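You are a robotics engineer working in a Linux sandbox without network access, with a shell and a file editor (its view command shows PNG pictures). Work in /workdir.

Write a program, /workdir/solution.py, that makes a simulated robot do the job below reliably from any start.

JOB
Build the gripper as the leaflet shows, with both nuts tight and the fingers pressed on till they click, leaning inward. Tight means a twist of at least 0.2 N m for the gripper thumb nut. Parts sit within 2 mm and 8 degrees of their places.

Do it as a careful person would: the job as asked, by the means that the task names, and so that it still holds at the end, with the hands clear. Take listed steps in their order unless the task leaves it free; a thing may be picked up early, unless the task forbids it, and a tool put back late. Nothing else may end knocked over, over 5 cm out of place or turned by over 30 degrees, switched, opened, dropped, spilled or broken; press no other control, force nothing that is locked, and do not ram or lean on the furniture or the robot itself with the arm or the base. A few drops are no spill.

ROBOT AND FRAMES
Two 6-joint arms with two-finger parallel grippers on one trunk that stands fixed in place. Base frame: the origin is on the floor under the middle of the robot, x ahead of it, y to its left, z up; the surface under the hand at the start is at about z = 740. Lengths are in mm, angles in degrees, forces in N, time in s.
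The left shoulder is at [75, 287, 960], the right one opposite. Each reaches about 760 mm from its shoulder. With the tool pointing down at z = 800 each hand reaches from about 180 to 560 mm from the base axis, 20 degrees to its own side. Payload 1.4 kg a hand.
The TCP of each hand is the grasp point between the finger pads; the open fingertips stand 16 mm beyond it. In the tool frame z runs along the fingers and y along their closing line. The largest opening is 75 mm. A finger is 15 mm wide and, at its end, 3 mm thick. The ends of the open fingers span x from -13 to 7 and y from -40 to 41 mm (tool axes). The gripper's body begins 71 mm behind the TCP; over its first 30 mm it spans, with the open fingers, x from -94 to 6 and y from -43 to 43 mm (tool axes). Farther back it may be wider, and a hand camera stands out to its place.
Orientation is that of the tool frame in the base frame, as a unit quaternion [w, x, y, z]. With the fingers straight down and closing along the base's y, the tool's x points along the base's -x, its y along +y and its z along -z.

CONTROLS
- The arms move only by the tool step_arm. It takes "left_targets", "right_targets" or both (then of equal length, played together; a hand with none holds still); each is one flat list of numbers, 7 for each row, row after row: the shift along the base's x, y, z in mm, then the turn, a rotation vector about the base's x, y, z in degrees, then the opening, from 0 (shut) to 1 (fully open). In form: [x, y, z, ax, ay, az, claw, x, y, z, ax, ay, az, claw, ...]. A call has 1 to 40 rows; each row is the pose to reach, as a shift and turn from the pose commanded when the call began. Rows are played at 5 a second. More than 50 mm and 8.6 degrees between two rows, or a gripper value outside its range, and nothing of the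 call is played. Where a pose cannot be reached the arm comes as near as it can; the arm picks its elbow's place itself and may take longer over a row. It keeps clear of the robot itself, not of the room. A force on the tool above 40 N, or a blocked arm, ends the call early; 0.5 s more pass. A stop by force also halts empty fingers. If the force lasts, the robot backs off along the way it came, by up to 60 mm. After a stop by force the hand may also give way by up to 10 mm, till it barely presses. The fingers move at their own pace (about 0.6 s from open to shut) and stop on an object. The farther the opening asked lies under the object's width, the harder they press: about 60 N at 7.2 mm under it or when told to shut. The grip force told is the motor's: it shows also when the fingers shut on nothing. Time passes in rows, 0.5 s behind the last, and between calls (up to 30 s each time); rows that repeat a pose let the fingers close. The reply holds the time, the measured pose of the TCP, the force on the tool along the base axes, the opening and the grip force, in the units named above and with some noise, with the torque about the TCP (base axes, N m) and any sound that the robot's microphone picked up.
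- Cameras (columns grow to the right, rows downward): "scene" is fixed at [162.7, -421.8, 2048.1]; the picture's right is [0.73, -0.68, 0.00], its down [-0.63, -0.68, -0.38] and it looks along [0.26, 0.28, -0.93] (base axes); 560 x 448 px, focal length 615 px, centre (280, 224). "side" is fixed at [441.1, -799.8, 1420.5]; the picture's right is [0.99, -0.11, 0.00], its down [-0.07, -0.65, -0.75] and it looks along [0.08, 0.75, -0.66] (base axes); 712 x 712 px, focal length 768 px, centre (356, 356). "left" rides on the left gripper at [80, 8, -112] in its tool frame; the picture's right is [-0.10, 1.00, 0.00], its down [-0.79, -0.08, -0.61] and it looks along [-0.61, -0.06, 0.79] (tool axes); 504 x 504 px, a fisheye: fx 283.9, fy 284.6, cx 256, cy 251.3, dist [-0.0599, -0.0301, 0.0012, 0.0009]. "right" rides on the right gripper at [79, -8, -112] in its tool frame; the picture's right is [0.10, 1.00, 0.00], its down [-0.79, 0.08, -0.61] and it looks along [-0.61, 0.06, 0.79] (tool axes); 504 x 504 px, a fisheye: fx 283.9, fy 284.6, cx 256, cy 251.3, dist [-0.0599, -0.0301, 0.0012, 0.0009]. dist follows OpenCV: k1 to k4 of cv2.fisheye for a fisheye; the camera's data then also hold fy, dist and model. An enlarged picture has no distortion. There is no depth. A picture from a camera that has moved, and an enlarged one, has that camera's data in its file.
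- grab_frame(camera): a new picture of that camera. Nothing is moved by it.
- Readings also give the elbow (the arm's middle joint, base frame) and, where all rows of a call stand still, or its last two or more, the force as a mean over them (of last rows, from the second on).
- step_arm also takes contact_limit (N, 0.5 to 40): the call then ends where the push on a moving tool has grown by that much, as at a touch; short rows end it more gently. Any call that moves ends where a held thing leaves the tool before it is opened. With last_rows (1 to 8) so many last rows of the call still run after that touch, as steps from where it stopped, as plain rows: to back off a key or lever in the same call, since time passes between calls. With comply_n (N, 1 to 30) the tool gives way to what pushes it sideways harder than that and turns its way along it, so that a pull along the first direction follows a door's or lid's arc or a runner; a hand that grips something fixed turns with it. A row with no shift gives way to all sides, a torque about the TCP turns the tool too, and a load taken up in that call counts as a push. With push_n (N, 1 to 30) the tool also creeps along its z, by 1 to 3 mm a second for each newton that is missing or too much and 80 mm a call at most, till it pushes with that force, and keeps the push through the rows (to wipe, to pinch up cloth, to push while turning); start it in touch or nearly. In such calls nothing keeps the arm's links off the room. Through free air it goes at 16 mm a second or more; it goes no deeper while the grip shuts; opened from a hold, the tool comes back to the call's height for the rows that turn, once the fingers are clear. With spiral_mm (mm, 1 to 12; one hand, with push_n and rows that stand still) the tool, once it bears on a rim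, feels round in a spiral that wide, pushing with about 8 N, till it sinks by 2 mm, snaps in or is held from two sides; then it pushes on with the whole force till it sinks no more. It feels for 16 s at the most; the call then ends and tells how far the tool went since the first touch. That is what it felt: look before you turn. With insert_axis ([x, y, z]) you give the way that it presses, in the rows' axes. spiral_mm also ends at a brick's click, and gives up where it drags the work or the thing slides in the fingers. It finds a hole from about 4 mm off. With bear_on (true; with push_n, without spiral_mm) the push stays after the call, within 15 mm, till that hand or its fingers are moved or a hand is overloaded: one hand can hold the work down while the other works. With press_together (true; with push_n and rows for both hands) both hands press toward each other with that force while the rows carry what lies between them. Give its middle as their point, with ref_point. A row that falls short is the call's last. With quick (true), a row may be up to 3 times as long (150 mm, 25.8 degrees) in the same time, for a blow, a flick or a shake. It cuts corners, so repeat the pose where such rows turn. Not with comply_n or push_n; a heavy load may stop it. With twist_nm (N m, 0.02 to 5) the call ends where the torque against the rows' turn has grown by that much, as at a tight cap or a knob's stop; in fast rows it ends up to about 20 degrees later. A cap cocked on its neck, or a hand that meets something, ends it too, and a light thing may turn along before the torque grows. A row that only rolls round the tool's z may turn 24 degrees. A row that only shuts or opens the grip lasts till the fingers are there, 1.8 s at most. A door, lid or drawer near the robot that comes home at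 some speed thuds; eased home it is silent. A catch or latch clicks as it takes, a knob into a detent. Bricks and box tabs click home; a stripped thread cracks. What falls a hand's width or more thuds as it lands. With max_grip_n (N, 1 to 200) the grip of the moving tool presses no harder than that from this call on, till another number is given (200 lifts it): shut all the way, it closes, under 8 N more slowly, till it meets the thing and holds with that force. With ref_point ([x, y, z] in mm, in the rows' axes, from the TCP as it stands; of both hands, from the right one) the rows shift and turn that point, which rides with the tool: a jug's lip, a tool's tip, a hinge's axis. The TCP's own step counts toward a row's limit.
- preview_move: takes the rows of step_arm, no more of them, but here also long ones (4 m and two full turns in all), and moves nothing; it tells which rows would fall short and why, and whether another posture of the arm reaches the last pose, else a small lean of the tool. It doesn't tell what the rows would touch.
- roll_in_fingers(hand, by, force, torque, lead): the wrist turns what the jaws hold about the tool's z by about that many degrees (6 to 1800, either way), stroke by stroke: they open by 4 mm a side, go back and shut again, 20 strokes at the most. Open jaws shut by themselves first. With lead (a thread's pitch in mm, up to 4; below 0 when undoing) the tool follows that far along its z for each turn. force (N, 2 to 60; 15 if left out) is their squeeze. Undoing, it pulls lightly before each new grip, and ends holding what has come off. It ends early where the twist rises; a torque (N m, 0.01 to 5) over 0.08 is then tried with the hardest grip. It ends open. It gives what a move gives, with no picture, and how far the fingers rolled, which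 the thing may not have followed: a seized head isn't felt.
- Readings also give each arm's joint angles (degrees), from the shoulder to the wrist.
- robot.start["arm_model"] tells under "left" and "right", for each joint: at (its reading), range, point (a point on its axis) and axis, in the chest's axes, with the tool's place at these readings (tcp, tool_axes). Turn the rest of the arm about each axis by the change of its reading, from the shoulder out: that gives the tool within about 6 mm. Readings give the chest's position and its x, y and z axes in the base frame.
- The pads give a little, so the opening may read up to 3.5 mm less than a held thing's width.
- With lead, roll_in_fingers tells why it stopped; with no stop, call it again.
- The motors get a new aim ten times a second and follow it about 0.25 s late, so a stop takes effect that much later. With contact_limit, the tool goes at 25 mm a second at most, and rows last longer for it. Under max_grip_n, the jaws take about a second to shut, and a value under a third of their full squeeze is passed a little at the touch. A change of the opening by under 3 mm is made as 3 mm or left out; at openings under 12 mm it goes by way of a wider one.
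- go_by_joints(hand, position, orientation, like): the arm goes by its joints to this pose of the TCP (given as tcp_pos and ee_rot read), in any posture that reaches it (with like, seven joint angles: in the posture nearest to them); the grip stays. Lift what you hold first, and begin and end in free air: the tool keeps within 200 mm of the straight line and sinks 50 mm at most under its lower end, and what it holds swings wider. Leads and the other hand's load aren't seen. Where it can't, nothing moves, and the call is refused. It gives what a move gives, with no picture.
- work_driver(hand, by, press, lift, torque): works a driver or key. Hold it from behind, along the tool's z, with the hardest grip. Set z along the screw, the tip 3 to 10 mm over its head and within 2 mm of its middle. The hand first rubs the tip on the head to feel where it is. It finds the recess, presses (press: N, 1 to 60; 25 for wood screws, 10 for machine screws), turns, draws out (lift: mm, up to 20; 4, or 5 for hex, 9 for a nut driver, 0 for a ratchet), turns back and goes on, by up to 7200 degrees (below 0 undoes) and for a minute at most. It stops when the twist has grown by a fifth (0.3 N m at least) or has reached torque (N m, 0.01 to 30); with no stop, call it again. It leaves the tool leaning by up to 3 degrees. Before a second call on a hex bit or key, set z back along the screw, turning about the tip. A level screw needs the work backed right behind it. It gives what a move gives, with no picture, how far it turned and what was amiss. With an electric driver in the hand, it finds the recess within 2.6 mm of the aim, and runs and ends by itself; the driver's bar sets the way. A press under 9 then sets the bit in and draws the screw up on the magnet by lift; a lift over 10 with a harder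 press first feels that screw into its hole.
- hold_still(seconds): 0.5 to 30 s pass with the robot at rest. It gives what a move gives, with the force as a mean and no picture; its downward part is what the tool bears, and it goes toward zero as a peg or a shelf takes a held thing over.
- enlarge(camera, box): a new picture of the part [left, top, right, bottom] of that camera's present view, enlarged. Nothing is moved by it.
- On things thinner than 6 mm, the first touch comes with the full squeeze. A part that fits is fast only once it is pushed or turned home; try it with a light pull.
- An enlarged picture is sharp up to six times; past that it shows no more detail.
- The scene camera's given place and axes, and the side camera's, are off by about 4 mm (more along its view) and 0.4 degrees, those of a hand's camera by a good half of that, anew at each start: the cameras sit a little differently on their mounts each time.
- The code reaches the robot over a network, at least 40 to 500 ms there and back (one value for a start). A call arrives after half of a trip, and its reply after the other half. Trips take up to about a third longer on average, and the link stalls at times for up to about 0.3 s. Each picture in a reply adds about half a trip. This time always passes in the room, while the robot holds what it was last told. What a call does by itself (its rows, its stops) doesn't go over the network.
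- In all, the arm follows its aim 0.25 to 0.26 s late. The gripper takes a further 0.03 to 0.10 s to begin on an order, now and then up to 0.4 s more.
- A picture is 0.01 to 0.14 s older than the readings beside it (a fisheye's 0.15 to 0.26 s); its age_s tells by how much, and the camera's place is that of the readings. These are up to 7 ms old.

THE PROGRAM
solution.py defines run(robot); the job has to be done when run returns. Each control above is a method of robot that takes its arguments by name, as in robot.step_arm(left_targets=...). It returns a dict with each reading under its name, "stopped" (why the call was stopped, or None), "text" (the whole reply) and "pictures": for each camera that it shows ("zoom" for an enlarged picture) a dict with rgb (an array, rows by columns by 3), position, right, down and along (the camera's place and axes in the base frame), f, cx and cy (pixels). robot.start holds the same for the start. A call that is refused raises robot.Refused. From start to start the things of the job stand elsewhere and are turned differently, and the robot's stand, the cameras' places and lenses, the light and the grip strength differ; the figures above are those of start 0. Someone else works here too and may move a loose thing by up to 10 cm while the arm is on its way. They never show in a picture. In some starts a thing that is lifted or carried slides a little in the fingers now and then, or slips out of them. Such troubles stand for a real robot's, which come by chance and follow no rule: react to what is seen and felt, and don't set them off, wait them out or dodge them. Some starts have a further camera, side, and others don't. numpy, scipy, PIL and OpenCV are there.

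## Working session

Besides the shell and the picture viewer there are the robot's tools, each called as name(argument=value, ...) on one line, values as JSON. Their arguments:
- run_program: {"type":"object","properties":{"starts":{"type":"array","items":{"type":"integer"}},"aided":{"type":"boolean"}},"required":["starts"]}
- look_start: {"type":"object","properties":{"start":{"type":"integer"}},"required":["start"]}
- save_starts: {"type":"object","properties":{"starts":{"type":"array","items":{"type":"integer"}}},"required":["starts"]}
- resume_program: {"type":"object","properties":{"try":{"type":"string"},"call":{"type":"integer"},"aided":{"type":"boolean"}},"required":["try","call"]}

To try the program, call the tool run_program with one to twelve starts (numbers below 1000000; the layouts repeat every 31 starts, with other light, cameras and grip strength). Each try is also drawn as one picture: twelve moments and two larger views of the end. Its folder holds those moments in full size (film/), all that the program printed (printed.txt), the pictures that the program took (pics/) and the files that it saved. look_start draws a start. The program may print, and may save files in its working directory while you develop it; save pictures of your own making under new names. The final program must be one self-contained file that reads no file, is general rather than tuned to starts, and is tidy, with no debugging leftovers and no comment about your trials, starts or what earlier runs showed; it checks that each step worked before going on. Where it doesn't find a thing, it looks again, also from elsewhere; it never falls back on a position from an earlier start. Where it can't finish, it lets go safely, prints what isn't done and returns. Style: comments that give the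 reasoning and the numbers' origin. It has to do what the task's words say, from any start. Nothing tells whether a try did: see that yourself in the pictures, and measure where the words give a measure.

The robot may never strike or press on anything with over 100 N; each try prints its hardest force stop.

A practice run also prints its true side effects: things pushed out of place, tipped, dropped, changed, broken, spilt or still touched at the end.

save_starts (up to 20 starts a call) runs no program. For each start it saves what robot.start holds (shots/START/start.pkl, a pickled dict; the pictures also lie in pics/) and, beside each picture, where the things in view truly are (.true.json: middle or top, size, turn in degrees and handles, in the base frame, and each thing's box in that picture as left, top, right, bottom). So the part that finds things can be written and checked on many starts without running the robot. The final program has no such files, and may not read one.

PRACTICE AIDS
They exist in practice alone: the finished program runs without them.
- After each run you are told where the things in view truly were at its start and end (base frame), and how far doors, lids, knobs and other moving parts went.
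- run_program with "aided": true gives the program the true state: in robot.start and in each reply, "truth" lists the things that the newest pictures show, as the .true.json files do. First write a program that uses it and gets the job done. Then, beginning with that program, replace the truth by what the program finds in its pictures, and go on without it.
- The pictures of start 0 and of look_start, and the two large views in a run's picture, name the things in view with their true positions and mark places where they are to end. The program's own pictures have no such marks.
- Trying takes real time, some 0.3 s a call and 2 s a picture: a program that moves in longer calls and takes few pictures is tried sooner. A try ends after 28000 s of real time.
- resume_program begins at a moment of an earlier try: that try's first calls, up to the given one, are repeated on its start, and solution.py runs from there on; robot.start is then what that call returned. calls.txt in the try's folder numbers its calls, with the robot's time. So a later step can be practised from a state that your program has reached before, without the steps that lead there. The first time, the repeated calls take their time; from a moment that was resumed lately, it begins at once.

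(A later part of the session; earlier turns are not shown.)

```bash
cd /workdir; cat src/header.txt; cat src/l_find.py
```

```text
"""Builds the rack-and-pinion gripper of the leaflet with two soft arms.

The arms' readings are off by millimetres and degrees, while the parts fit within half a millimetre.
So all fine work goes by the hand's camera: a model of each part is fitted to the edges in enlarged
pictures, and one Kalman filter ties together the arms' flaws, the cameras' mounts and the parts'
places. The body is set where both hands reach it. Each part is then gripped (and regripped on the
mat if need be), lined up with its mate in one picture, lowered with a light push, and looked at in
its seat. After any trouble the hands are cleared, all things are looked for anew, and the step is
begun again.
"""
from k_skill import *
# ---------------------------------------------------------------------------------------------
# Finding things anew: by their colours and outlines in a view of the table from above, and then
# by their edges
# ---------------------------------------------------------------------------------------------
MAT_COLOUR = np.array([-0.41, 0.12, -0.31])      # red, blue and brightness, as TopView.paint has them
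PAINTS = {"body": "light", "servo": "dark", "spacer": "brass", "frame": "blue", "pinion": "brass",
          "slider": "light", "cover": "dark", "nut": "brass", "finger": "light", "tip": "orange"}


class TopView:
    """Pictures of one camera, thrown onto the table's plane. Rows run along x, columns along y."""

    def __init__(self, camera, pictures, low, high, pitch, farthest=np.inf):
        self.eye, self.low, self.pitch = camera[:3, 3], np.array(low, float), pitch
        cells = np.stack(np.meshgrid(*(np.arange(n) for n in (high - self.low) / pitch), indexing="ij"), -1)
        self.points = self.point(cells)
        self.rgb, self.seen = np.zeros(self.points.shape, np.float32), np.zeros(cells.shape[:2], bool)
        ahead = apply(inv(camera), self.points)
        for picture in pictures:
            pixels = picture.project(ahead)
            shown = picture.shows(pixels, 2) & (ahead[..., 2] > 20) & (np.linalg.norm(ahead, axis=-1) < farthest)
            smooth = cv2.GaussianBlur(picture.rgb.astype(np.float32), (0, 0), 0.7)
            self.rgb[shown] = cv2.remap(smooth, pixels.astype(np.float32), None, cv2.INTER_LINEAR)[shown]
            self.seen |= shown
        # The mat is green; all else here is grey or has at least as much red as green, or is blue.
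        r, g, b = np.moveaxis(self.rgb + 1, -1, 0)
        self.is_mat = self.seen & (g - r > 0.08 * (r + g + b)) & (b < 1.3 * g)

    def point(self, cell):
        flat = self.low + self.pitch * np.asarray(cell, float)
        return np.concatenate([flat, np.full(flat.shape[:-1] + (1,), MAT_Z + TRAY_FLOOR)], -1)

    def cells(self, points):
        """Where points of the room show."""
        flat = self.eye[:2] + (points[:, :2] - self.eye[:2]) * (
            (self.eye[2] - MAT_Z - TRAY_FLOOR) / (self.eye[2] - points[:, 2:]))
        return (flat - self.low) / self.pitch

    def outline(self, parts, first=(0, 0), size=None):
        """For each cell of the view, or of a window in it, which of some (shape, pose) covers it:
        the uppermost, counted from 1."""
        covered = np.zeros(self.seen.shape if size is None else size, np.uint8)
        solids = [(number, apply(place, solid.corners))
                  for number, (shape, place) in enumerate(parts, 1) for solid in shape.solids]
        for number, corners in sorted(solids, key=lambda solid: solid[1][:, 2].max()):
            cells = np.round(16 * (self.cells(corners) - first)[:, ::-1]).astype(np.int32)
            cv2.fillConvexPoly(covered, cv2.convexHull(cells), number, shift=4)
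        return covered

    def blank(self, cells, colours):
        """Takes these colours out of some cells and out of their next neighbours."""
        self.paints[(cv2.dilate(np.uint8(cells), np.ones((5, 5))) > 0) & np.isin(self.paints, colours)] = ""

    def paint(self, trays):
        """Sorts the cells by colour. Colours are taken as logarithms and against the trays' beige,
        which takes out the light and the camera's cast; the limits lie between the clusters that
        the parts form in enlarged pictures."""
        r, g, b = np.moveaxis(np.log(self.rgb + 8), -1, 0)
        colours = np.stack([r - g, b - g, (r + g + b) / 3], -1)
        in_tray = self.seen & (self.outline([(tray.shape, tray.pose) for tray in trays]) > 0)
        colours -= np.median(colours[self.is_mat], 0) - MAT_COLOUR
        is_beige = in_tray & (np.abs(colours[..., :2]).max(-1) < 0.06)
        if is_beige.sum() > 2000:
            colours[..., :2] -= np.median(colours[is_beige], 0)[:2]
        red, blue, bright = np.moveaxis(colours, -1, 0)
        is_mat = (red < -0.22) & (blue < 0.3)
        greyness = blue + 0.3 * red      # nil for beige, for the mat and for blends of the two
        # The light falls off across the table; shadows are left out of the reckoning of that.
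        is_plain = is_lit = self.seen & (is_mat | is_beige & (greyness < 0.02))
        plain = bright - MAT_COLOUR[2] * is_mat
        for _ in range(3):
            total, share = (cv2.blur(np.float32(v * is_lit), (201, 201)) for v in (plain, 1))
            light = total / np.maximum(share, 0.01)
            is_lit = is_plain & (plain > light - 0.05)
        bright = bright - light
        rules = {"blue": blue > 0.3,
                 "mat": is_mat,
                 "brass": (blue < -0.2) & (red < -0.55 * blue),
                 "orange": (blue < -0.2) & (red < -1.8 * blue),
                 "dark": (red > 0.15) | (bright < -0.5) & (greyness > 0.03),
                 "light": (greyness > 0.035) | (bright > 0.12) & (greyness > 0.015) | ~in_tray}
        self.paints = np.select([~self.seen, *rules.values()], ["", *rules], "beige")


def table_of(scene):
    """The corners of the part of the mat on which things may lie."""
    return np.array([200, scene.middle - 560]), np.array([690, scene.middle + 560])


def guess_trays(onlooker, middle=None):
    """The two places where a tray's outline is best filled with something else and ringed by mat.
    At first they stand square; later one may have been pushed to anywhere near their middle."""
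    view = TopView(onlooker.camera.pose, [onlooker.shoot()], (200, -800), (850, 800), 4.0)
    other = (view.seen * (1 - 2.0 * view.is_mat)).astype(np.float32)
    offsets = np.stack(np.meshgrid(*[np.arange(-38, 39) * view.pitch] * 2, indexing="ij"), -1)
    most_yaw, aside = (9, 0) if middle is None else (45, view.points[..., 1] - middle)
    yaws, scores = np.arange(-most_yaw, most_yaw + 1, 3.0) - 90, []
    for yaw in yaws:
        outside = (np.abs(offsets @ rot(Z * yaw)[:2, :2]) - SHAPES["tray"].half[:2]).max(-1)
        pattern = np.where(np.abs(outside) < 14, -np.sign(outside), 0.2 * (outside < 0))
        scores.append(cv2.filter2D(other, -1, pattern.astype(np.float32), borderType=cv2.BORDER_CONSTANT))
    # The trays stand on the mat between the robot's stand and the leaflet.
    is_barred = (np.abs(view.points[..., 0] - 500) > 130) | (np.abs(aside) > 380)
    scores, places = np.array(scores) - 1e4 * is_barred, []
    for _ in range(2):
        k, *cell = np.unravel_index(scores.argmax(), scores.shape)
        places.append(level(*view.point(cell)[:2], MAT_Z, yaws[k]))
        scores[:, np.linalg.norm(view.points - view.point(cell), axis=-1) < 240] = -1e5
    return sorted(places, key=lambda place: -place[1, 3])


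def colours_of(scene, thing):
    return [PAINTS[t.name] for t in (thing, *scene.children(thing))]


def ground(scene, view, cell, name):
    """The point under a part whose middle shows in that cell: on the table, or on what is built."""
    far = view.point(cell)
    way = (view.eye - far) / (view.eye - far)[2]
    if not scene.body.is_lost:
        points = far + np.arange(90, 10, -0.5)[:, None] * way - 8 * Z
        hits = np.any([shape.contains(apply(inv(place), points))
                       for shape, place in scene.shapes_of(scene.body, scene.body.pose)], 0)
        if hits.any():
            return points[hits.argmax()]
    return far + way * (scene.floor(far + 8 * way, name) - far[2])


def outline_matches(scene, view, thing, patch):
    """The ways in which the thing may lie in a patch of cells, as (score, pose). The score is near
    1 where its outline is filled with its colour, has none of that round it and covers the patch."""
    cells = np.argwhere(patch)
    middle = ground(scene, view, cells.mean(0), thing.name)
    reach = int(2 * thing.shape.radius / view.pitch) + 30
    first, last = cells.min(0) - reach, cells.max(0) + reach + 1
    paints, patch = (np.pad(a, reach)[first[0] + reach:last[0] + reach, first[1] + reach:last[1] + reach]
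                     for a in (view.paints, patch))
    own = np.isin(paints, colours_of(scene, thing))
    # A slider's shaded sides look like the tray.
    filling = own - 0.6 * (paints == "mat") - (0.1 if thing.name == "slider" else 0.6) * (paints == "beige")
    found = []
    for rest in thing.kind.rests[:1 if thing is scene.body else None]:
        period = 360 / sum((rest @ alike @ inv(rest))[2, 2] > 0.99 for alike in thing.kind.alike)
        ring = []
        for yaw in np.arange(0, period, min(200 / thing.shape.radius, 7.5) if period > 20 else period):
            place = level(*middle, yaw) @ rest
            parts = scene.shapes_of(thing, place)
            spread = view.cells(np.vstack([apply(at, shape.corners) for shape, at in parts]))
            corner, size = np.floor(spread.min(0)).astype(int) - 5, np.ptp(spread, axis=0).astype(int) + 12
            inside = np.float32(view.outline(parts, corner, np.minimum(size, last - first)) > 0)
            if not 0.3 * inside.sum() < len(cells) < 5 * inside.sum():
                continue
            around = cv2.dilate(inside, np.ones((9, 9))) - cv2.dilate(inside, np.ones((3, 3)))
            filled, spilled, covered = (cv2.matchTemplate(np.float32(values), pattern, cv2.TM_CCORR)
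                                        for values, pattern in ((filling, inside), (own, around), (patch, inside)))
            scores = 0.6 * (filled - 0.7 * spilled) / inside.sum() + 0.4 * covered / len(cells)
            best = np.unravel_index(scores.argmax(), scores.shape)
            # The nearer a part is to the eye, the less it has to move for a cell.
            nearness = (view.eye - apply(place, thing.shape.middle))[2] / (view.eye[2] - MAT_Z - TRAY_FLOOR)
            ring.append((scores.max(), shifted(place, np.r_[first + best - corner, 0] * view.pitch * nearness)))
        peaks = [match for k, match in enumerate(ring)
                 if match[0] >= max(ring[k - 1][0], ring[(k + 1) % len(ring)][0], 0.4)]
        found += sorted(peaks, key=lambda match: -match[0])[:int(np.ceil(period / 70))]
    return found


class Relief:
    """The heights of all that a fallen part may have come to lie on, in cells of 1 mm."""

    def __init__(self, scene):
        self.low, high = table_of(scene)
        self.heights = np.full(np.int32(high - self.low), MAT_Z, np.float32)
        for tray in scene.trays:
            self.cover(apply(tray.pose, RIM.corners))
            self.cover(apply(tray.pose, RIM.holes[0].corners * [1, 1, 0] + Z * TRAY_FLOOR))
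        parts = [(RAILS, scene.trays[1].pose)] + [(thing.shape, thing.pose) for thing in scene.things]
        solids = [apply(place, solid.corners) for shape, place in parts for solid in shape.solids]
        for corners in sorted(solids, key=lambda corners: corners[:, 2].max()):
            self.cover(corners)

    def cells(self, points):
        return np.int32(np.clip(points[:, :2] - self.low + 0.5, 0, np.array(self.heights.shape) - 1))

    def cover(self, corners):
        cv2.fillConvexPoly(self.heights, cv2.convexHull(self.cells(corners)[:, ::-1].copy()), corners[:, 2].max())

    def prop(self, thing, place):
        """Lets a thing down there and tips it for as long as that lets its weight sink. Tells by
        how much this ends higher, and the pose."""
        weight = apply(place, thing.kind.weight_at)

        def laid(turn):
            points = apply(turned(place, turn, weight), thing.shape.skin)
            return (self.heights[tuple(self.cells(points).T)] - points[:, 2]).max(), tuple(turn)

        best = laid(np.zeros(3))
        for _ in range(20 * (best[0] > 2)):
            best = min(best, *(laid(best[1] + rot(Z * way) @ X * 2) for way in range(0, 360, 20)))
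        return best[0], shifted(turned(place, best[1], weight), Z * best[0])

    def leaning(self, thing, place, eye):
        """The pose in which a thing that seems to lie flat there is in fact propped up on something
        else, and so nearer to the eye. None if nothing is under it."""
        if self.prop(thing, place)[0] > 2:
            ray = eye - place[:3, 3]
            tries = [(mm, *self.prop(thing, shifted(place, ray * [1, 1, 0] * mm / ray[2]))) for mm in (3, 7, 11)]
            return min(tries, key=lambda one: abs(one[0] - one[1]))[2]


def examine(scene, viewer, view, things, patch):
    """What a patch may be. Tells an enlarged picture of it, and for some names (merit, pose)."""
    matches = [(score, thing, place) for thing in things
               for score, place in outline_matches(scene, view, thing, patch)]
    if not matches:
        return None, {}
    matches.sort(key=lambda match: -match[0])
    top, thing, place = matches[0]
    middle, radius = apply(place, thing.shape.middle), thing.shape.radius
    picture = viewer.zoom(middle + (radius + 12) * np.vstack([np.eye(3), -np.eye(3)]))
    merits, relief = {}, Relief(scene)
    for score, thing, flat in matches[:16]:
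        if score < top - 0.25 or norm(apply(flat, thing.shape.middle) - middle) > radius:
            continue
        for place, tilt in ((flat, 0.3), (relief.leaning(thing, flat, view.eye), 4)):
            if place is None:
                continue
            axes = carried(pose(turn=place[:3, :3].T))
            doubt = axes @ doubts(2, 2, 0.3, tilt, tilt, 200 / thing.shape.radius) @ axes.T
            fit = locate([picture], inv(viewer.camera.pose) @ place, scene.shapes_of(thing, np.eye(4)),
                         [], doubt, thing.shape.middle)
            place = viewer.camera.pose @ fit.where
            overlap = -clearance([(thing.shape, place)], scene.obstacles(thing), 0)
            # Where it is hard to tell, a part is taken to stand upright and free, as nearly all come.
            merit = (fit.quality + 0.5 * score + 0.05 * (flat[2, 2] > 0.99) - 0.1 * (flat[2, 2] < -0.99)
                     - 0.01 * tilt - 0.1 * (overlap > 2.5))
            note("    hyp", thing.name, score, fit.quality, fit.count, place[:3, 3], place[2, :3], yaw_of(place), tilt, overlap, merit)
            if fit.quality > 0.4 and merit > merits.get(thing.name, (0.7,))[0]:
                merits[thing.name] = merit, place
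    return picture, merits


def search(scene, viewer, view):
    """Looks for the lost parts among the patches of colour that no known thing accounts for."""
    if view.is_mat.sum() < 2000:
        return
    view.paint(scene.trays)
    known = [thing for thing in scene.things if not (thing.parent is scene.body and scene.body.is_lost)]
    expected = np.array([""] + [PAINTS[thing.name] for thing in known])[
        view.outline([(thing.shape, thing.pose) for thing in known])]
    for colour in set(PAINTS.values()):
        view.blank(expected == colour, [colour])
    lost, sites = scene.lost, []
    for colour in dict.fromkeys(PAINTS[thing.name] for thing in lost):
        things = {thing.name: thing for thing in lost if PAINTS[thing.name] == colour}
        colours = [c for thing in things.values() for c in colours_of(scene, thing)]
        tried = np.zeros(view.seen.shape, bool)
        for _ in range(25):
            left = cv2.medianBlur(np.uint8(np.isin(view.paints, colours) & ~tried), 3)
            left = cv2.morphologyEx(left, cv2.MORPH_OPEN, np.ones((3, 3)))
            count, labels, stats, _ = cv2.connectedComponentsWithStats(left)
            areas = stats[1:, cv2.CC_STAT_AREA] * view.pitch ** 2
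            if count < 2 or areas.max() < 70:      # a third of what a spacer covers
                break
            patch = labels == areas.argmax() + 1
            note("  patch", colour, areas.max(), view.point(np.argwhere(patch).mean(0)))
            picture, merits = examine(scene, viewer, view, things.values(), patch)
            if merits:
                sites.append((picture, merits))
                name = max(merits, key=lambda name: merits[name][0])
                view.blank(view.outline(scene.shapes_of(things[name], merits[name][1])), ["light", "dark", *colours])
            else:
                tried |= patch
    worth = np.array([[merits.get(thing.name, (0,))[0] for _, merits in sites] for thing in lost])
    for row, column in zip(*linear_sum_assignment(worth, maximize=True)) if sites else ():
        if worth[row, column]:
            thing, (picture, merits) = lost[row], sites[column]
            place = merits[thing.name][1]
            flat = resting(thing, place, scene.floor(apply(place, thing.shape.middle), thing.name))
            is_propped = np.abs(gap(flat, place)[2:]).max() > 3
            thing.lay(place if is_propped else flat, 15, 4)
            thing.blur(is_propped * thing.in_own_axes(doubts(0, 0, 2, 4, 4, 0), place[:3, 3]))
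            if not scene.measure(viewer.camera, [picture], thing, scene.children(thing)):
                thing.lose()
            note("FOUND", thing.name, worth[row, column], thing.pose[:3, 3], thing.pose[2, :3], yaw_of(thing.pose))


def search_from_hand(scene, arm):
    view = TopView(arm.camera.pose, [arm.shoot()], *table_of(scene), 1.0, farthest=520)
    search(scene, arm, view)


def viewpoint(arm, point, height, unlike=None):
    """The easiest upright tool pose over a point, turned well away from another pose if so asked."""
    tools = np.array([within_reach(arm, level(*point[:2], height, yaw) @ pose(turn=rot(Y * 180)))
                      for yaw in range(0, 360, 15)])
    costs = arm.strain(tools) + np.linalg.norm(tools[:, :2, 3] - point[:2], axis=1) / 10
    heading = arm.pose[:3, 0] if unlike is None else -unlike[:3, 0]
    costs -= 2 * tools[:, :3, 0] @ heading
    return tools[costs.argmin()] if np.isfinite(costs.min()) else None


def find_trays(scene):
    for onlooker in scene.onlookers:
        if any(tray.is_lost for tray in scene.trays):
            for tray, place in zip(scene.trays, guess_trays(onlooker, scene.middle)):
                if tray.is_lost:
                    tray.lay(place, 15, 3)
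                    picture = onlooker.zoom(corners_of(tray, 20))
                    tray.is_lost = not scene.measure(onlooker.camera, [picture], tray, least=0.35)


def survey(scene):
    """Checks that all loose things lie where they are thought to, and looks for those that don't."""
    for arm in scene.arms:
        park(scene, arm)
    first = scene.onlookers[0]
    for thing in scene.trays + scene.children(None):
        if not thing.is_lost and not scene.measure(first.camera, [first.zoom(corners_of(thing, 25))], thing,
                                                   scene.children(thing), thing.sliding(4, 6), LEAST_QUALITY):
            thing.lose()
    find_trays(scene)
    low, high = table_of(scene)
    points = np.array(list(product(*map(np.linspace, low, high, (25, 55)), [MAT_Z])))
    for onlooker in scene.onlookers:
        if scene.lost:
            search(scene, onlooker, TopView(onlooker.camera.pose, onlooker.tiles(points), low, high, 1.0))


def search_with_hands(scene):
    """From over the place where a lost part was last, and then from over all the table."""
    low, high = table_of(scene)
    low, high = low + [100, 200], high - [190, 200]
    last = [np.clip(thing.pose[:2, 3], low, high) for thing in scene.lost if thing.pose[2, 3] > 0]
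    for point in last + list(product((high[0], low[0]), np.linspace(low[1], high[1], 5))):
        arm = scene.arms[int(point[1] < 0)]
        tool = viewpoint(arm, np.array(point), 930)
        if scene.lost and tool is not None:
            park(scene, arm.other)
            travel(scene, arm, tool, MOST_OPENING)
            search_from_hand(scene, arm)
```

```bash
cd /workdir; cat src/m_job.py
```

```text
from l_find import *
# ---------------------------------------------------------------------------------------------
# The job
# ---------------------------------------------------------------------------------------------
BENCH = (320.0, 0.0)      # here both hands reach all of the gripper with their tools upright
SLIDER_X = 26.0           # where the leaflet shows the sliders' posts
THREAD, PITCH = 7.4, 1.25      # a nut rests this far over the cover till its thread takes
FULL_TURN = 360 * THREAD / PITCH + 60      # with what the hand loses to play in its strokes
# The wrist's friction reads as 0.1 N m, so the 0.2 N m that are asked for are safely passed at this
# reading. Not far beyond it, the whole gripper turns on the mat.
TIGHT = 0.36
SEATED = doubts(0.3, 0.3, 0.2, 0.3, 0.3, 0.5)      # the play of a part in its seat
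# The leaflet's steps in their order: the part, how many, what it goes on, its place in the frame of
# that, how far over this place the two first meet, and the most N that it is pressed on with.
STEPS = [("servo", 1, "body", (-10, 0, 16), 24, 0),
         ("spacer", 2, "body", (STUD_X, 0, 40), 48.3, 0),
         ("frame", 1, "body", (0, 0, 52), 36.3, 0),
         ("pinion", 1, "servo", (10, 0, 42), 10.5, 0),
         ("slider", 2, "frame", (0, 0, 6), 10.5, 0),
         ("cover", 1, "body", (0, 0, 68.6), 20.2, 0),
         ("nut", 2, "body", (STUD_X, 0, 74.6 + THREAD), 13.7 - THREAD, 0),
         ("finger", 2, "slider", (0, 0, 18), 12.8, 32),
         ("tip", 2, "finger", (-8, 0, 36), 21, 22)]


class Seat:
    """The place of one part. side tells the body's two ends apart; part is what has been put there."""

    def __init__(self, scene, side, name, mate, offset, entry, push):
        self.scene, self.side, self.name, self.mate_name = scene, side, name, mate
        self.offset, self.entry, self.push = np.array(offset, float), entry, push
        # From this height a part drops home by itself, or is guided well enough to be pressed on.
        self.enough = entry - 4 if push else min(4.5, entry - 3)
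        self.alike, self.part, self.arm = np.eye(4), None, None
        self.has_clicked, self.turned, self.is_done = False, 0.0, False

    def built(self, name, side=1):
        return (self.scene.seats.get((name, side)) or self.scene.seats[name, 1]).part

    @property
    def mate(self):
        return self.scene.body if self.mate_name == "body" else self.built(self.mate_name, self.side)

    @property
    def plain(self):
        body, mate = self.scene.body.pose, self.mate.pose
        if self.mate_name == "body":
            return body @ pose(self.offset * [self.side, 1, 1])
        if self.name == "pinion":
            # Square to the frame, its teeth take the sliders just where they belong.
            return pose(apply(mate, self.offset), self.built("frame").pose[:3, :3])
        if self.name == "slider":
            guide = mate @ level(*self.offset, 180 * (mate[:3, 0] @ body[:3, 0] * self.side < 0))
            gear = inv(guide) @ self.built("pinion").pose
            # The first one's teeth go between the pinion's; the second has to mirror the first.
            twin = self.built("slider", -self.side)
            out = (gear[0, 3] - (inv(guide) @ twin.pose)[0, 3] if twin
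                   else SLIDER_X - PINION_RADIUS * np.radians(wrap(yaw_of(gear), 22.5)))
            return guide @ level(gear[0, 3] + out, 0, 0)
        return mate @ pose(self.offset)

    @property
    def pose(self):
        return self.plain @ self.alike

    @property
    def alikes(self):
        return [alike for alike in KINDS[self.name].alike if alike[2, 2] > 0]

    def miss(self, thing):
        return thing.pose[:3, 3] - self.plain[:3, 3]

    def guides(self, thing):
        """Whether the thing is far enough in to go nowhere else."""
        return norm(self.miss(thing)[:2]) < 2 and self.miss(thing)[2] < self.entry - 3.5


def orient(scene, arm):
    """At first the hand may be 30 mm from where it is read. A wide view of all things ties it to them."""
    tray = scene.trays[arm.side < 0]
    park(scene, arm.other)
    for x, z in ((400, 960), (470, 890)):
        turn = rot(Z * 20 * arm.side * (z < 900)) @ rot(Y * 170)
        travel(scene, arm, within_reach(arm, pose((x, 0.8 * tray.pose[1, 3], z), turn)), MOST_OPENING)
        if not arm.is_calibrated:
            scene.calibrate_mount(arm)
        if not scene.measure(arm.camera, [arm.shoot()], tray, scene.things, loose=1.0, least=0.2):
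            raise NotSeen("the trays aren't seen from the hand")
    if not arm.is_calibrated:
        raise NotSeen(f"the {arm.hand} jaws aren't seen")


def get_ready(scene):
    first = scene.onlookers[0]
    scene.middle = np.mean([place[1, 3] for place in guess_trays(first)])
    for arm in scene.arms:
        # A forearm needs 150 mm from the wall.
        arm.set_park(np.clip(arm.side * scene.middle + 450 - abs(arm.chain.shoulder[1]), 40, 175))
    survey(scene)
    for arm in scene.arms:
        if not arm.is_calibrated:
            scene.calibrate_mount(arm)
        orient(scene, arm)


def bring(scene, name, goals, rise):
    """Gets a loose part into a hand that can take it to one of the goals. Tells the last transfer."""
    things = [thing for thing in scene.children(None) if thing.name == name]
    if not things:
        raise NotSeen(f"no {name} is seen")
    # One that has come to lie on the body has to go first.
    things = [thing for thing in things if corners_of(thing)[:, 2].min() > MAT_Z + 20] or things
    for _ in range(5):
        transfers = [plan(scene, thing, goals, rise) for thing in things]
        transfer = min(filter(None, transfers), key=lambda transfer: transfer.cost, default=None)
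        if transfer is None:
            for thing in things:
                thing.lose()
            raise Trouble(f"neither hand can take the {name}")
        thing, things = transfer.thing, [transfer.thing]
        note("PLAN", thing.name, transfer.arm.hand, "cost", transfer.cost, "width", transfer.width, "goal", transfer.goal, "tilt", tilt_of(thing.pose @ transfer.alike @ transfer.grasp), tilt_of(transfer.place @ transfer.grasp))
        grip(scene, transfer)
        lift(scene, transfer.arm, thing)
        if transfer.goal is not None:
            return transfer
        set_down(scene, transfer.arm, thing, transfer.place)
    raise Trouble(f"the {name} doesn't come to lie as planned")


def fetch_body(scene):
    """Sets it on the bench, if it isn't there and can still be gripped from above."""
    body = scene.body
    is_there = norm(body.pose[:2, 3] - BENCH) < 45 and abs(wrap(yaw_of(body.pose) - 90, 180)) < 50
    goals = [level(*BENCH, MAT_Z, yaw) for yaw in (90, -90)]
    if body.is_lost or not is_there and (not scene.children(body) or plan(scene, body, goals, 10)):
        transfer = bring(scene, "body", goals, 10)
        set_down(scene, transfer.arm, body, transfer.place)


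def take(scene, seat):
    transfer = bring(scene, seat.name, [seat.plain @ alike for alike in seat.alikes], seat.entry)
    seat.arm, seat.alike, seat.has_clicked = transfer.arm, seat.alikes[transfer.goal], False
    mark(scene, "held " + seat.name)
    return transfer.thing


def take_again(scene, seat):
    """Grips the part where it has stuck."""
    thing = seat.part
    transfer = plan(scene, thing, [seat.plain @ alike for alike in seat.alikes], 0)
    if transfer is None:
        raise Trouble(f"neither hand can take the {seat.name}")
    grip(scene, transfer)
    seat.part, seat.arm = None, transfer.arm
    check_grip(scene, seat.arm, thing)
    seat.alike = min(seat.alikes, key=lambda alike: norm(gap(seat.plain @ alike, thing.pose)[3:]))
    return thing


def put_in(scene, seat, thing):
    arm = seat.arm
    arm.heard.clear()

    def has_clicked():
        seat.has_clicked |= any("snap" in line or "click" in line for line in arm.heard)
        return seat.has_clicked

    free = fit_in(scene, arm, thing, seat)
    if seat.push:
        press_home(arm, seat.push, has_clicked)
        has_clicked()
    arm.relax(free)
    seat.part = thing
    release(scene, arm, thing, scene.body, seat.pose, np.zeros((6, 6)), SEATED)


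def look_at_seat(scene, seat, unlike=None):
    """Measures the part in its seat; with unlike, from another side than that tool pose does."""
    arm, thing = seat.arm, seat.part
    if unlike is not None or norm((arm.pose - seat.pose)[:2, 3]) > 50:
        park(scene, arm.other)
        tool = viewpoint(arm, seat.pose[:3, 3], top_of_body(scene) + JAW_END + 22, unlike)
        travel(scene, arm, arm.pose if tool is None else tool, MOST_OPENING)
    survey_body(scene, arm)
    stray = doubts(0.3, 0.3, max(4, seat.entry / 3), 1.5, 1.5, 1.5) + may_run(thing, 2 * (seat.name == "slider"))
    picture = arm.zoom(corners_of(thing, 22))
    fit = scene.measure(arm.camera, [picture], thing, stray=stray, least=LEAST_QUALITY)
    if seat.miss(thing)[2] < -1.5:
        # Nothing lies deeper than its seat, so the fit has taken other edges for the part's own.
        thing.hand_over(scene.body, seat.pose, np.zeros((6, 6)), SEATED)
        fit = scene.measure(arm.camera, [picture], thing, least=LEAST_QUALITY)
    return fit


def is_seated(scene, seat):
    """The job allows 2 mm. One view can't tell a rise from a shift, so a doubtful one gets a second."""
    thing, is_seen = seat.part, False
    for unlike, most in ((None, 1.0), (seat.arm.pose, 1.5)):
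        fit, miss = look_at_seat(scene, seat, unlike), seat.miss(thing)
        note("BUILT", thing.name, bool(fit), gap(seat.pose, thing.pose), seat.has_clicked)
        # A slider may run with the pinion, but the second must not be a tooth (4.7 mm) off the first.
        is_free = seat.name == "slider" and seat.built("slider", -seat.side) is None
        if fit and miss[2] < most and norm(miss[:2]) < (4 if is_free else 2.3):
            return True
        is_seen |= bool(fit)
    if not is_seen:
        seat.part = None
        thing.lose()
        raise NotSeen(f"the {seat.name} isn't seen in its place")
    return False


def build_in(scene, seat):
    if seat.part is None:
        put_in(scene, seat, take(scene, seat))
    for tries_left in (2, 1, 0):
        # A finger that looks home but wasn't heard to click gets one more push.
        if is_seated(scene, seat) and (seat.name != "finger" or seat.has_clicked or tries_left < 2):
            return
        if tries_left:
            thing = take_again(scene, seat)
            if not seat.guides(thing):
                lift(scene, seat.arm, thing)
            put_in(scene, seat, thing)
    raise Trouble(f"the {seat.name} doesn't sit right")


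# ----- the nuts

def nut_grip(seat, yaw, height):
    """The upright tool with its jaws' ends that far over a nut's seat."""
    return level(*seat.plain[:3, 3], yaw) @ pose((PAD_X, 0, height + JAW_END), rot(Y * 180))


def stroke_range(seat):
    """The yaws at the two ends of the longest clockwise stroke that the arm can make there."""
    yaws = np.arange(0, -720, -5.0)
    fine = seat.arm.strain(np.array([nut_grip(seat, yaw, 8) for yaw in yaws])) < 2
    runs = np.split(np.arange(len(yaws)), np.flatnonzero(np.diff(fine)) + 1)
    longest = max(runs, key=lambda run: len(run) * fine[run[0]])
    if not fine[longest[0]] or len(longest) < 12:
        raise Trouble("the hand can't turn the nut there")
    return yaws[longest[0]], max(yaws[longest[-1]], yaws[longest[0]] - 240)


def turn_nut(seat, by, pace=1.0, **options):
    """Clockwise about the stud. Tells if the twist stopped it."""
    arm = seat.arm
    start, count = arm.pose, int(np.ceil(by / (0.9 * ROW_DEGREES * pace)))
    try:
        arm.follow([shifted(turned(start, -Z * angle, seat.plain[:3, 3]), -Z * PITCH * angle / 360)
                    for angle in np.linspace(0, by, count + 1)[1:]], pace=pace, **options)
    except Stopped:
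        return True
    finally:
        seat.turned += wrap(yaw_of(start) - yaw_of(arm.pose) - 130) + 130
    return False


def start_nut(scene, seat):
    """Sets a nut on its stud and gives it the first turn while the push lasts."""
    nut = take(scene, seat)
    first, last = stroke_range(seat)
    seat.alike = min(seat.alikes, key=lambda alike: norm(gap(seat.plain @ alike @ inv(nut.local),
                                                             nut_grip(seat, first - 8, 0))[3:]))
    free = fit_in(scene, seat.arm, nut, seat)
    seat.turned = 0.0
    turn_nut(seat, first - last - 16)
    seat.arm.relax(free)
    seat.part = nut
    nut.hand_over(scene.body, shifted(seat.plain, -0.5 * Z), np.zeros((6, 6)), doubts(0.1, 0.1, 1, 0.3, 0.3, 0.01))


def look_at_nut(scene, seat):
    """Measures the nut and the body, which a tight nut may have dragged round with it."""
    arm, nut, body = seat.arm, seat.part, scene.body
    stud, rest = seat.plain[:3, 3], [thing for thing in scene.children(body) if thing is not nut]
    nut.blur(doubts(0.01, 0.01, 0.5, 0.01, 0.01, 0.01))
    body.blur(body.sliding(1, 1))
    picture = arm.zoom(corners_of(nut, 25))
    for drag in (0, 10, 10, 10, 10, 10):
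        body.nominal = turned(body.nominal, -Z * drag, stud)
        stray = body.in_own_axes(doubts(4, 4, 0.05, 0.05, 0.05, 4), stud)
        if scene.measure(arm.camera, [picture], body, rest, stray, LEAST_QUALITY, loose=0.1):
            break
    else:
        body.lose()
        raise NotSeen("the body isn't seen under the nut")
    # Once it has been seen to go down the thread, it can't have come off.
    is_on = seat.miss(nut)[2] < -1.5
    if not (scene.measure(arm.camera, [picture], nut, stray=doubts(0.01, 0.01, 2, 0.01, 0.01, 0.01)) or is_on):
        seat.part = None
        nut.lose()
        raise NotSeen("the nut isn't seen on its stud")
    # Turns that didn't take it down, as seen within 2 mm, don't count.
    seat.turned = min(seat.turned, 360 * (2 - seat.miss(nut)[2]) / PITCH)


def regrip_nut(scene, seat, first):
    """Opens, swings back to the yaw first, and shuts on the nut again."""
    arm, nut = seat.arm, seat.part
    over = seat.miss(nut)[2] + 16
    if norm((arm.pose - nut.pose)[:2, 3]) > 25:
        park(scene, arm.other)
        travel(scene, arm, nut_grip(seat, first, over + 15), 40)
    else:
        arm.open(40)
        arm.glide(shifted(arm.pose, Z * 12))
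        back = (first + 30 - (yaw_of(arm.pose) - 180)) % 360 - 30
        yaws = np.linspace(first - back, first, int(abs(back) / (1.8 * ROW_DEGREES)) + 2)[1:]
        arm.follow([nut_grip(seat, yaw, over) for yaw in yaws], pace=2)
    look_at_nut(scene, seat)
    arm.approach(nut_grip(seat, first, seat.miss(nut)[2] + 5), 0, 1.5)
    arm.shut(HARDEST_GRIP)
    note("NUT", seat.miss(nut), "body", scene.body.pose[:2, 3], yaw_of(scene.body.pose), arm.width)
    if not 20 < arm.width < 28:
        raise Trouble("the jaws missed the nut")


def tighten(seat):
    """Turns in short steps, and tells the most twist that was read over three of them."""
    free, twists, means = seat.arm.lead, [], []
    while len(twists) < 16 and max(means, default=0) < TIGHT + 0.07 and max(means[:-3], default=0) < TIGHT:
        turn_nut(seat, 3)
        twists.append(seat.arm.twist)
        means.append(sum(twists[-3:]) / 3)
        note("more", seat.turned, seat.arm.twist, seat.arm.force)
    seat.arm.relax(free)
    return max(means)


def run_down(seat, stroke):
    """One stroke down the thread. Tells if the nut may be at its end. A stop comes 0.25 s late, so
    that is neared slowly; and it isn't passed by much, lest the whole gripper be swung round."""
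    fast = np.clip(FULL_TURN - 90 - seat.turned, 0, stroke)
    slow = min(stroke - fast, max(FULL_TURN + 50 - seat.turned - fast, 45))
    is_stopped = any(turn_nut(seat, by, pace, twist_nm=0.25) for by, pace in ((fast, 2), (slow, 0.45)) if by > 5)
    note("stroke", is_stopped, seat.turned, seat.arm.twist, seat.arm.force)
    # A stop before the last turn comes from the arm's own friction.
    return is_stopped and is_down(seat) or seat.turned > FULL_TURN + 30


def is_down(seat):
    return seat.turned > FULL_TURN - 360 or seat.miss(seat.part)[2] < 1.5 - THREAD


def screw_on(scene, seat):
    if seat.part is None:
        start_nut(scene, seat)
    first, last = stroke_range(seat)
    is_snug, enough = False, TIGHT
    for _ in range(int(2 * FULL_TURN / (first - last)) + 4):
        mark(scene, "stroke")
        regrip_nut(scene, seat, first)
        if not is_snug:
            is_snug = run_down(seat, first - last)
        elif tighten(seat) > enough:
            break
        else:
            is_snug, enough = False, max(enough - 0.03, 0.31)
    else:
        raise Trouble("the nut doesn't get tight")
    let_go(seat.arm, 40, 35)
    look_at_nut(scene, seat)
    note("NUT END", seat.miss(seat.part), seat.turned, "body", scene.body.pose[:2, 3], yaw_of(scene.body.pose))
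    if not is_down(seat):
        raise Trouble("the nut is tight before it is down")


# ----- the steps

def mount(scene, last):
    """Fills that seat, and before it any earlier one whose part has come out."""
    search_with_hands(scene)
    fetch_body(scene)
    for seat in scene.seats.values():
        if seat.part is None or seat.part.parent is not scene.body:
            seat.part, seat.is_done = None, False
    for seat in scene.seats.values():
        if not seat.is_done:
            (screw_on if seat.name == "nut" else build_in)(scene, seat)
            seat.is_done = True
        if seat is last:
            return


def centre_fingers(scene, seat):
    """Pressing on may have run the sliders along their guide. The jaws serve as a gauge: they shut
    on the two tips from outside, or open between them, to the width that these should have."""
    mount(scene, seat)
    arm, body = seat.arm, scene.body
    tips = [seat.built("tip", side) for side in (1, -1)]
    tip_x = SLIDER_X + seat.offset[0]

    def tool(flip, height):
        return body.pose @ level(0, 0, tips[0].local[2, 3] + 26 + height, flip) @ pose(
            (PAD_X, 0, JAW_END), rot(Y * 180))

    flip = min((90, -90), key=lambda flip: arm.strain(tool(flip, 25)))
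    for tries_left in (2, 1, 0):
        park(scene, arm.other)
        travel(scene, arm, tool(flip, 25), MOST_OPENING)
        survey_body(scene, arm)
        picture = arm.zoom(np.vstack([corners_of(tip, 15) for tip in tips]))
        for tip in tips:
            if not scene.measure(arm.camera, [picture], tip, least=LEAST_QUALITY):
                tip.distrust()
                raise NotSeen("a tip isn't seen on its finger")
        off = np.mean([abs(tip.local[0, 3]) for tip in tips]) - tip_x
        note("CENTRE", off, [tip.local[:3, 3] for tip in tips])
        if abs(off) < (0.8 if tries_left else 1.5):
            return
        if tries_left:
            # A tip is 13.6 mm thick, and a jaw 3.4 mm where it meets one.
            gauge = 2 * tip_x + 13.6 if off > 0 else 2 * tip_x - 13.6 - 2 * 3.4
            clear = gauge + 2 * off + 6 * np.sign(off)
            arm.open(clear)
            arm.approach(tool(flip, -7), 11, 0.6)
            arm.approach(tool(flip, -7), 0, 0.4)
            arm.open(gauge)
            let_go(arm, gauge + 6 * np.sign(off), 30)
            run_movers(scene, -off)
    raise Trouble("the sliders don't sit at their places")


# ----- when something goes wrong

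def clear_hand(scene, arm):
    """Puts down what the hand still holds, opens it and takes it up."""
    for thing in scene.children(arm):
        for _ in range(3):
            try:
                arm.play([arm.aim], rest=3)
                put_aside(scene, arm, thing)
                break
            except Slipped:
                break
            except Trouble as trouble:
                print(f"  ({trouble})")
        arm.open(arm.held_width + 12 if arm.held_width else arm.opening)
        seats = [seat for seat in scene.seats.values() if seat.name == thing.name and seat.arm is arm
                 and seat.part is None and norm(seat.miss(thing)[:2]) < 3]
        if seats:
            # Right over its seat, it may well have dropped into it.
            seats[0].part = thing
            thing.hand_over(scene.body, seats[0].pose, np.zeros((6, 6)), SEATED)
        else:
            thing.lose()
    if norm(gap(arm.pose, arm.parked)[:3]) > 40:
        let_go(arm, max(arm.opening, arm.width + 12), max(885 - lowest(arm.pose, arm.width)[0], 10))
        if scene.lost and not scene.trays[0].is_lost:
            arm.open(MOST_OPENING)
            search_from_hand(scene, arm)


def insist(scene, step, *arguments):
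    """Does a step. After trouble it clears the hands, looks at all things anew and begins again."""
    troubles = (Trouble, scene.robot.Refused)
    for tries_left in range(5, -1, -1):
        try:
            return step(scene, *arguments)
        except troubles as trouble:
            print(trouble)
            note("TROUBLE", trouble)
            mark(scene, "trouble")
        for remedy in (*(partial(clear_hand, arm=arm) for arm in scene.arms), survey):
            try:
                remedy(scene)
            except troubles as trouble:
                print(f"  ({trouble})")
                note("TROUBLE2", trouble)
    raise Trouble("it failed six times")


def park_both(scene):
    for arm in scene.arms:
        park(scene, arm)


def agenda(scene):
    for name, count, *how in STEPS:
        for side in (1, -1)[:count]:
            scene.seats.setdefault((name, side), Seat(scene, side, name, *how))
    return ([("finding the parts", get_ready)]
            + [(f"{name} {1 + (side < 0)}", mount, seat) for (name, side), seat in scene.seats.items()]
            + [("centring the sliders", centre_fingers, scene.seats["tip", -1]), ("parking the hands", park_both)])


def work(scene, first=0):
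    steps = agenda(scene)
    for number, (label, *step) in list(enumerate(steps))[first:]:
        mark(scene, "step %d %s" % (number, label))
        try:
            insist(scene, *step)
        except Trouble:
            print("Not done:", ", ".join(label for label, *_ in steps[number:-1]))
            return
    print("The gripper is built.")


def mark(scene, label):
    pass
```

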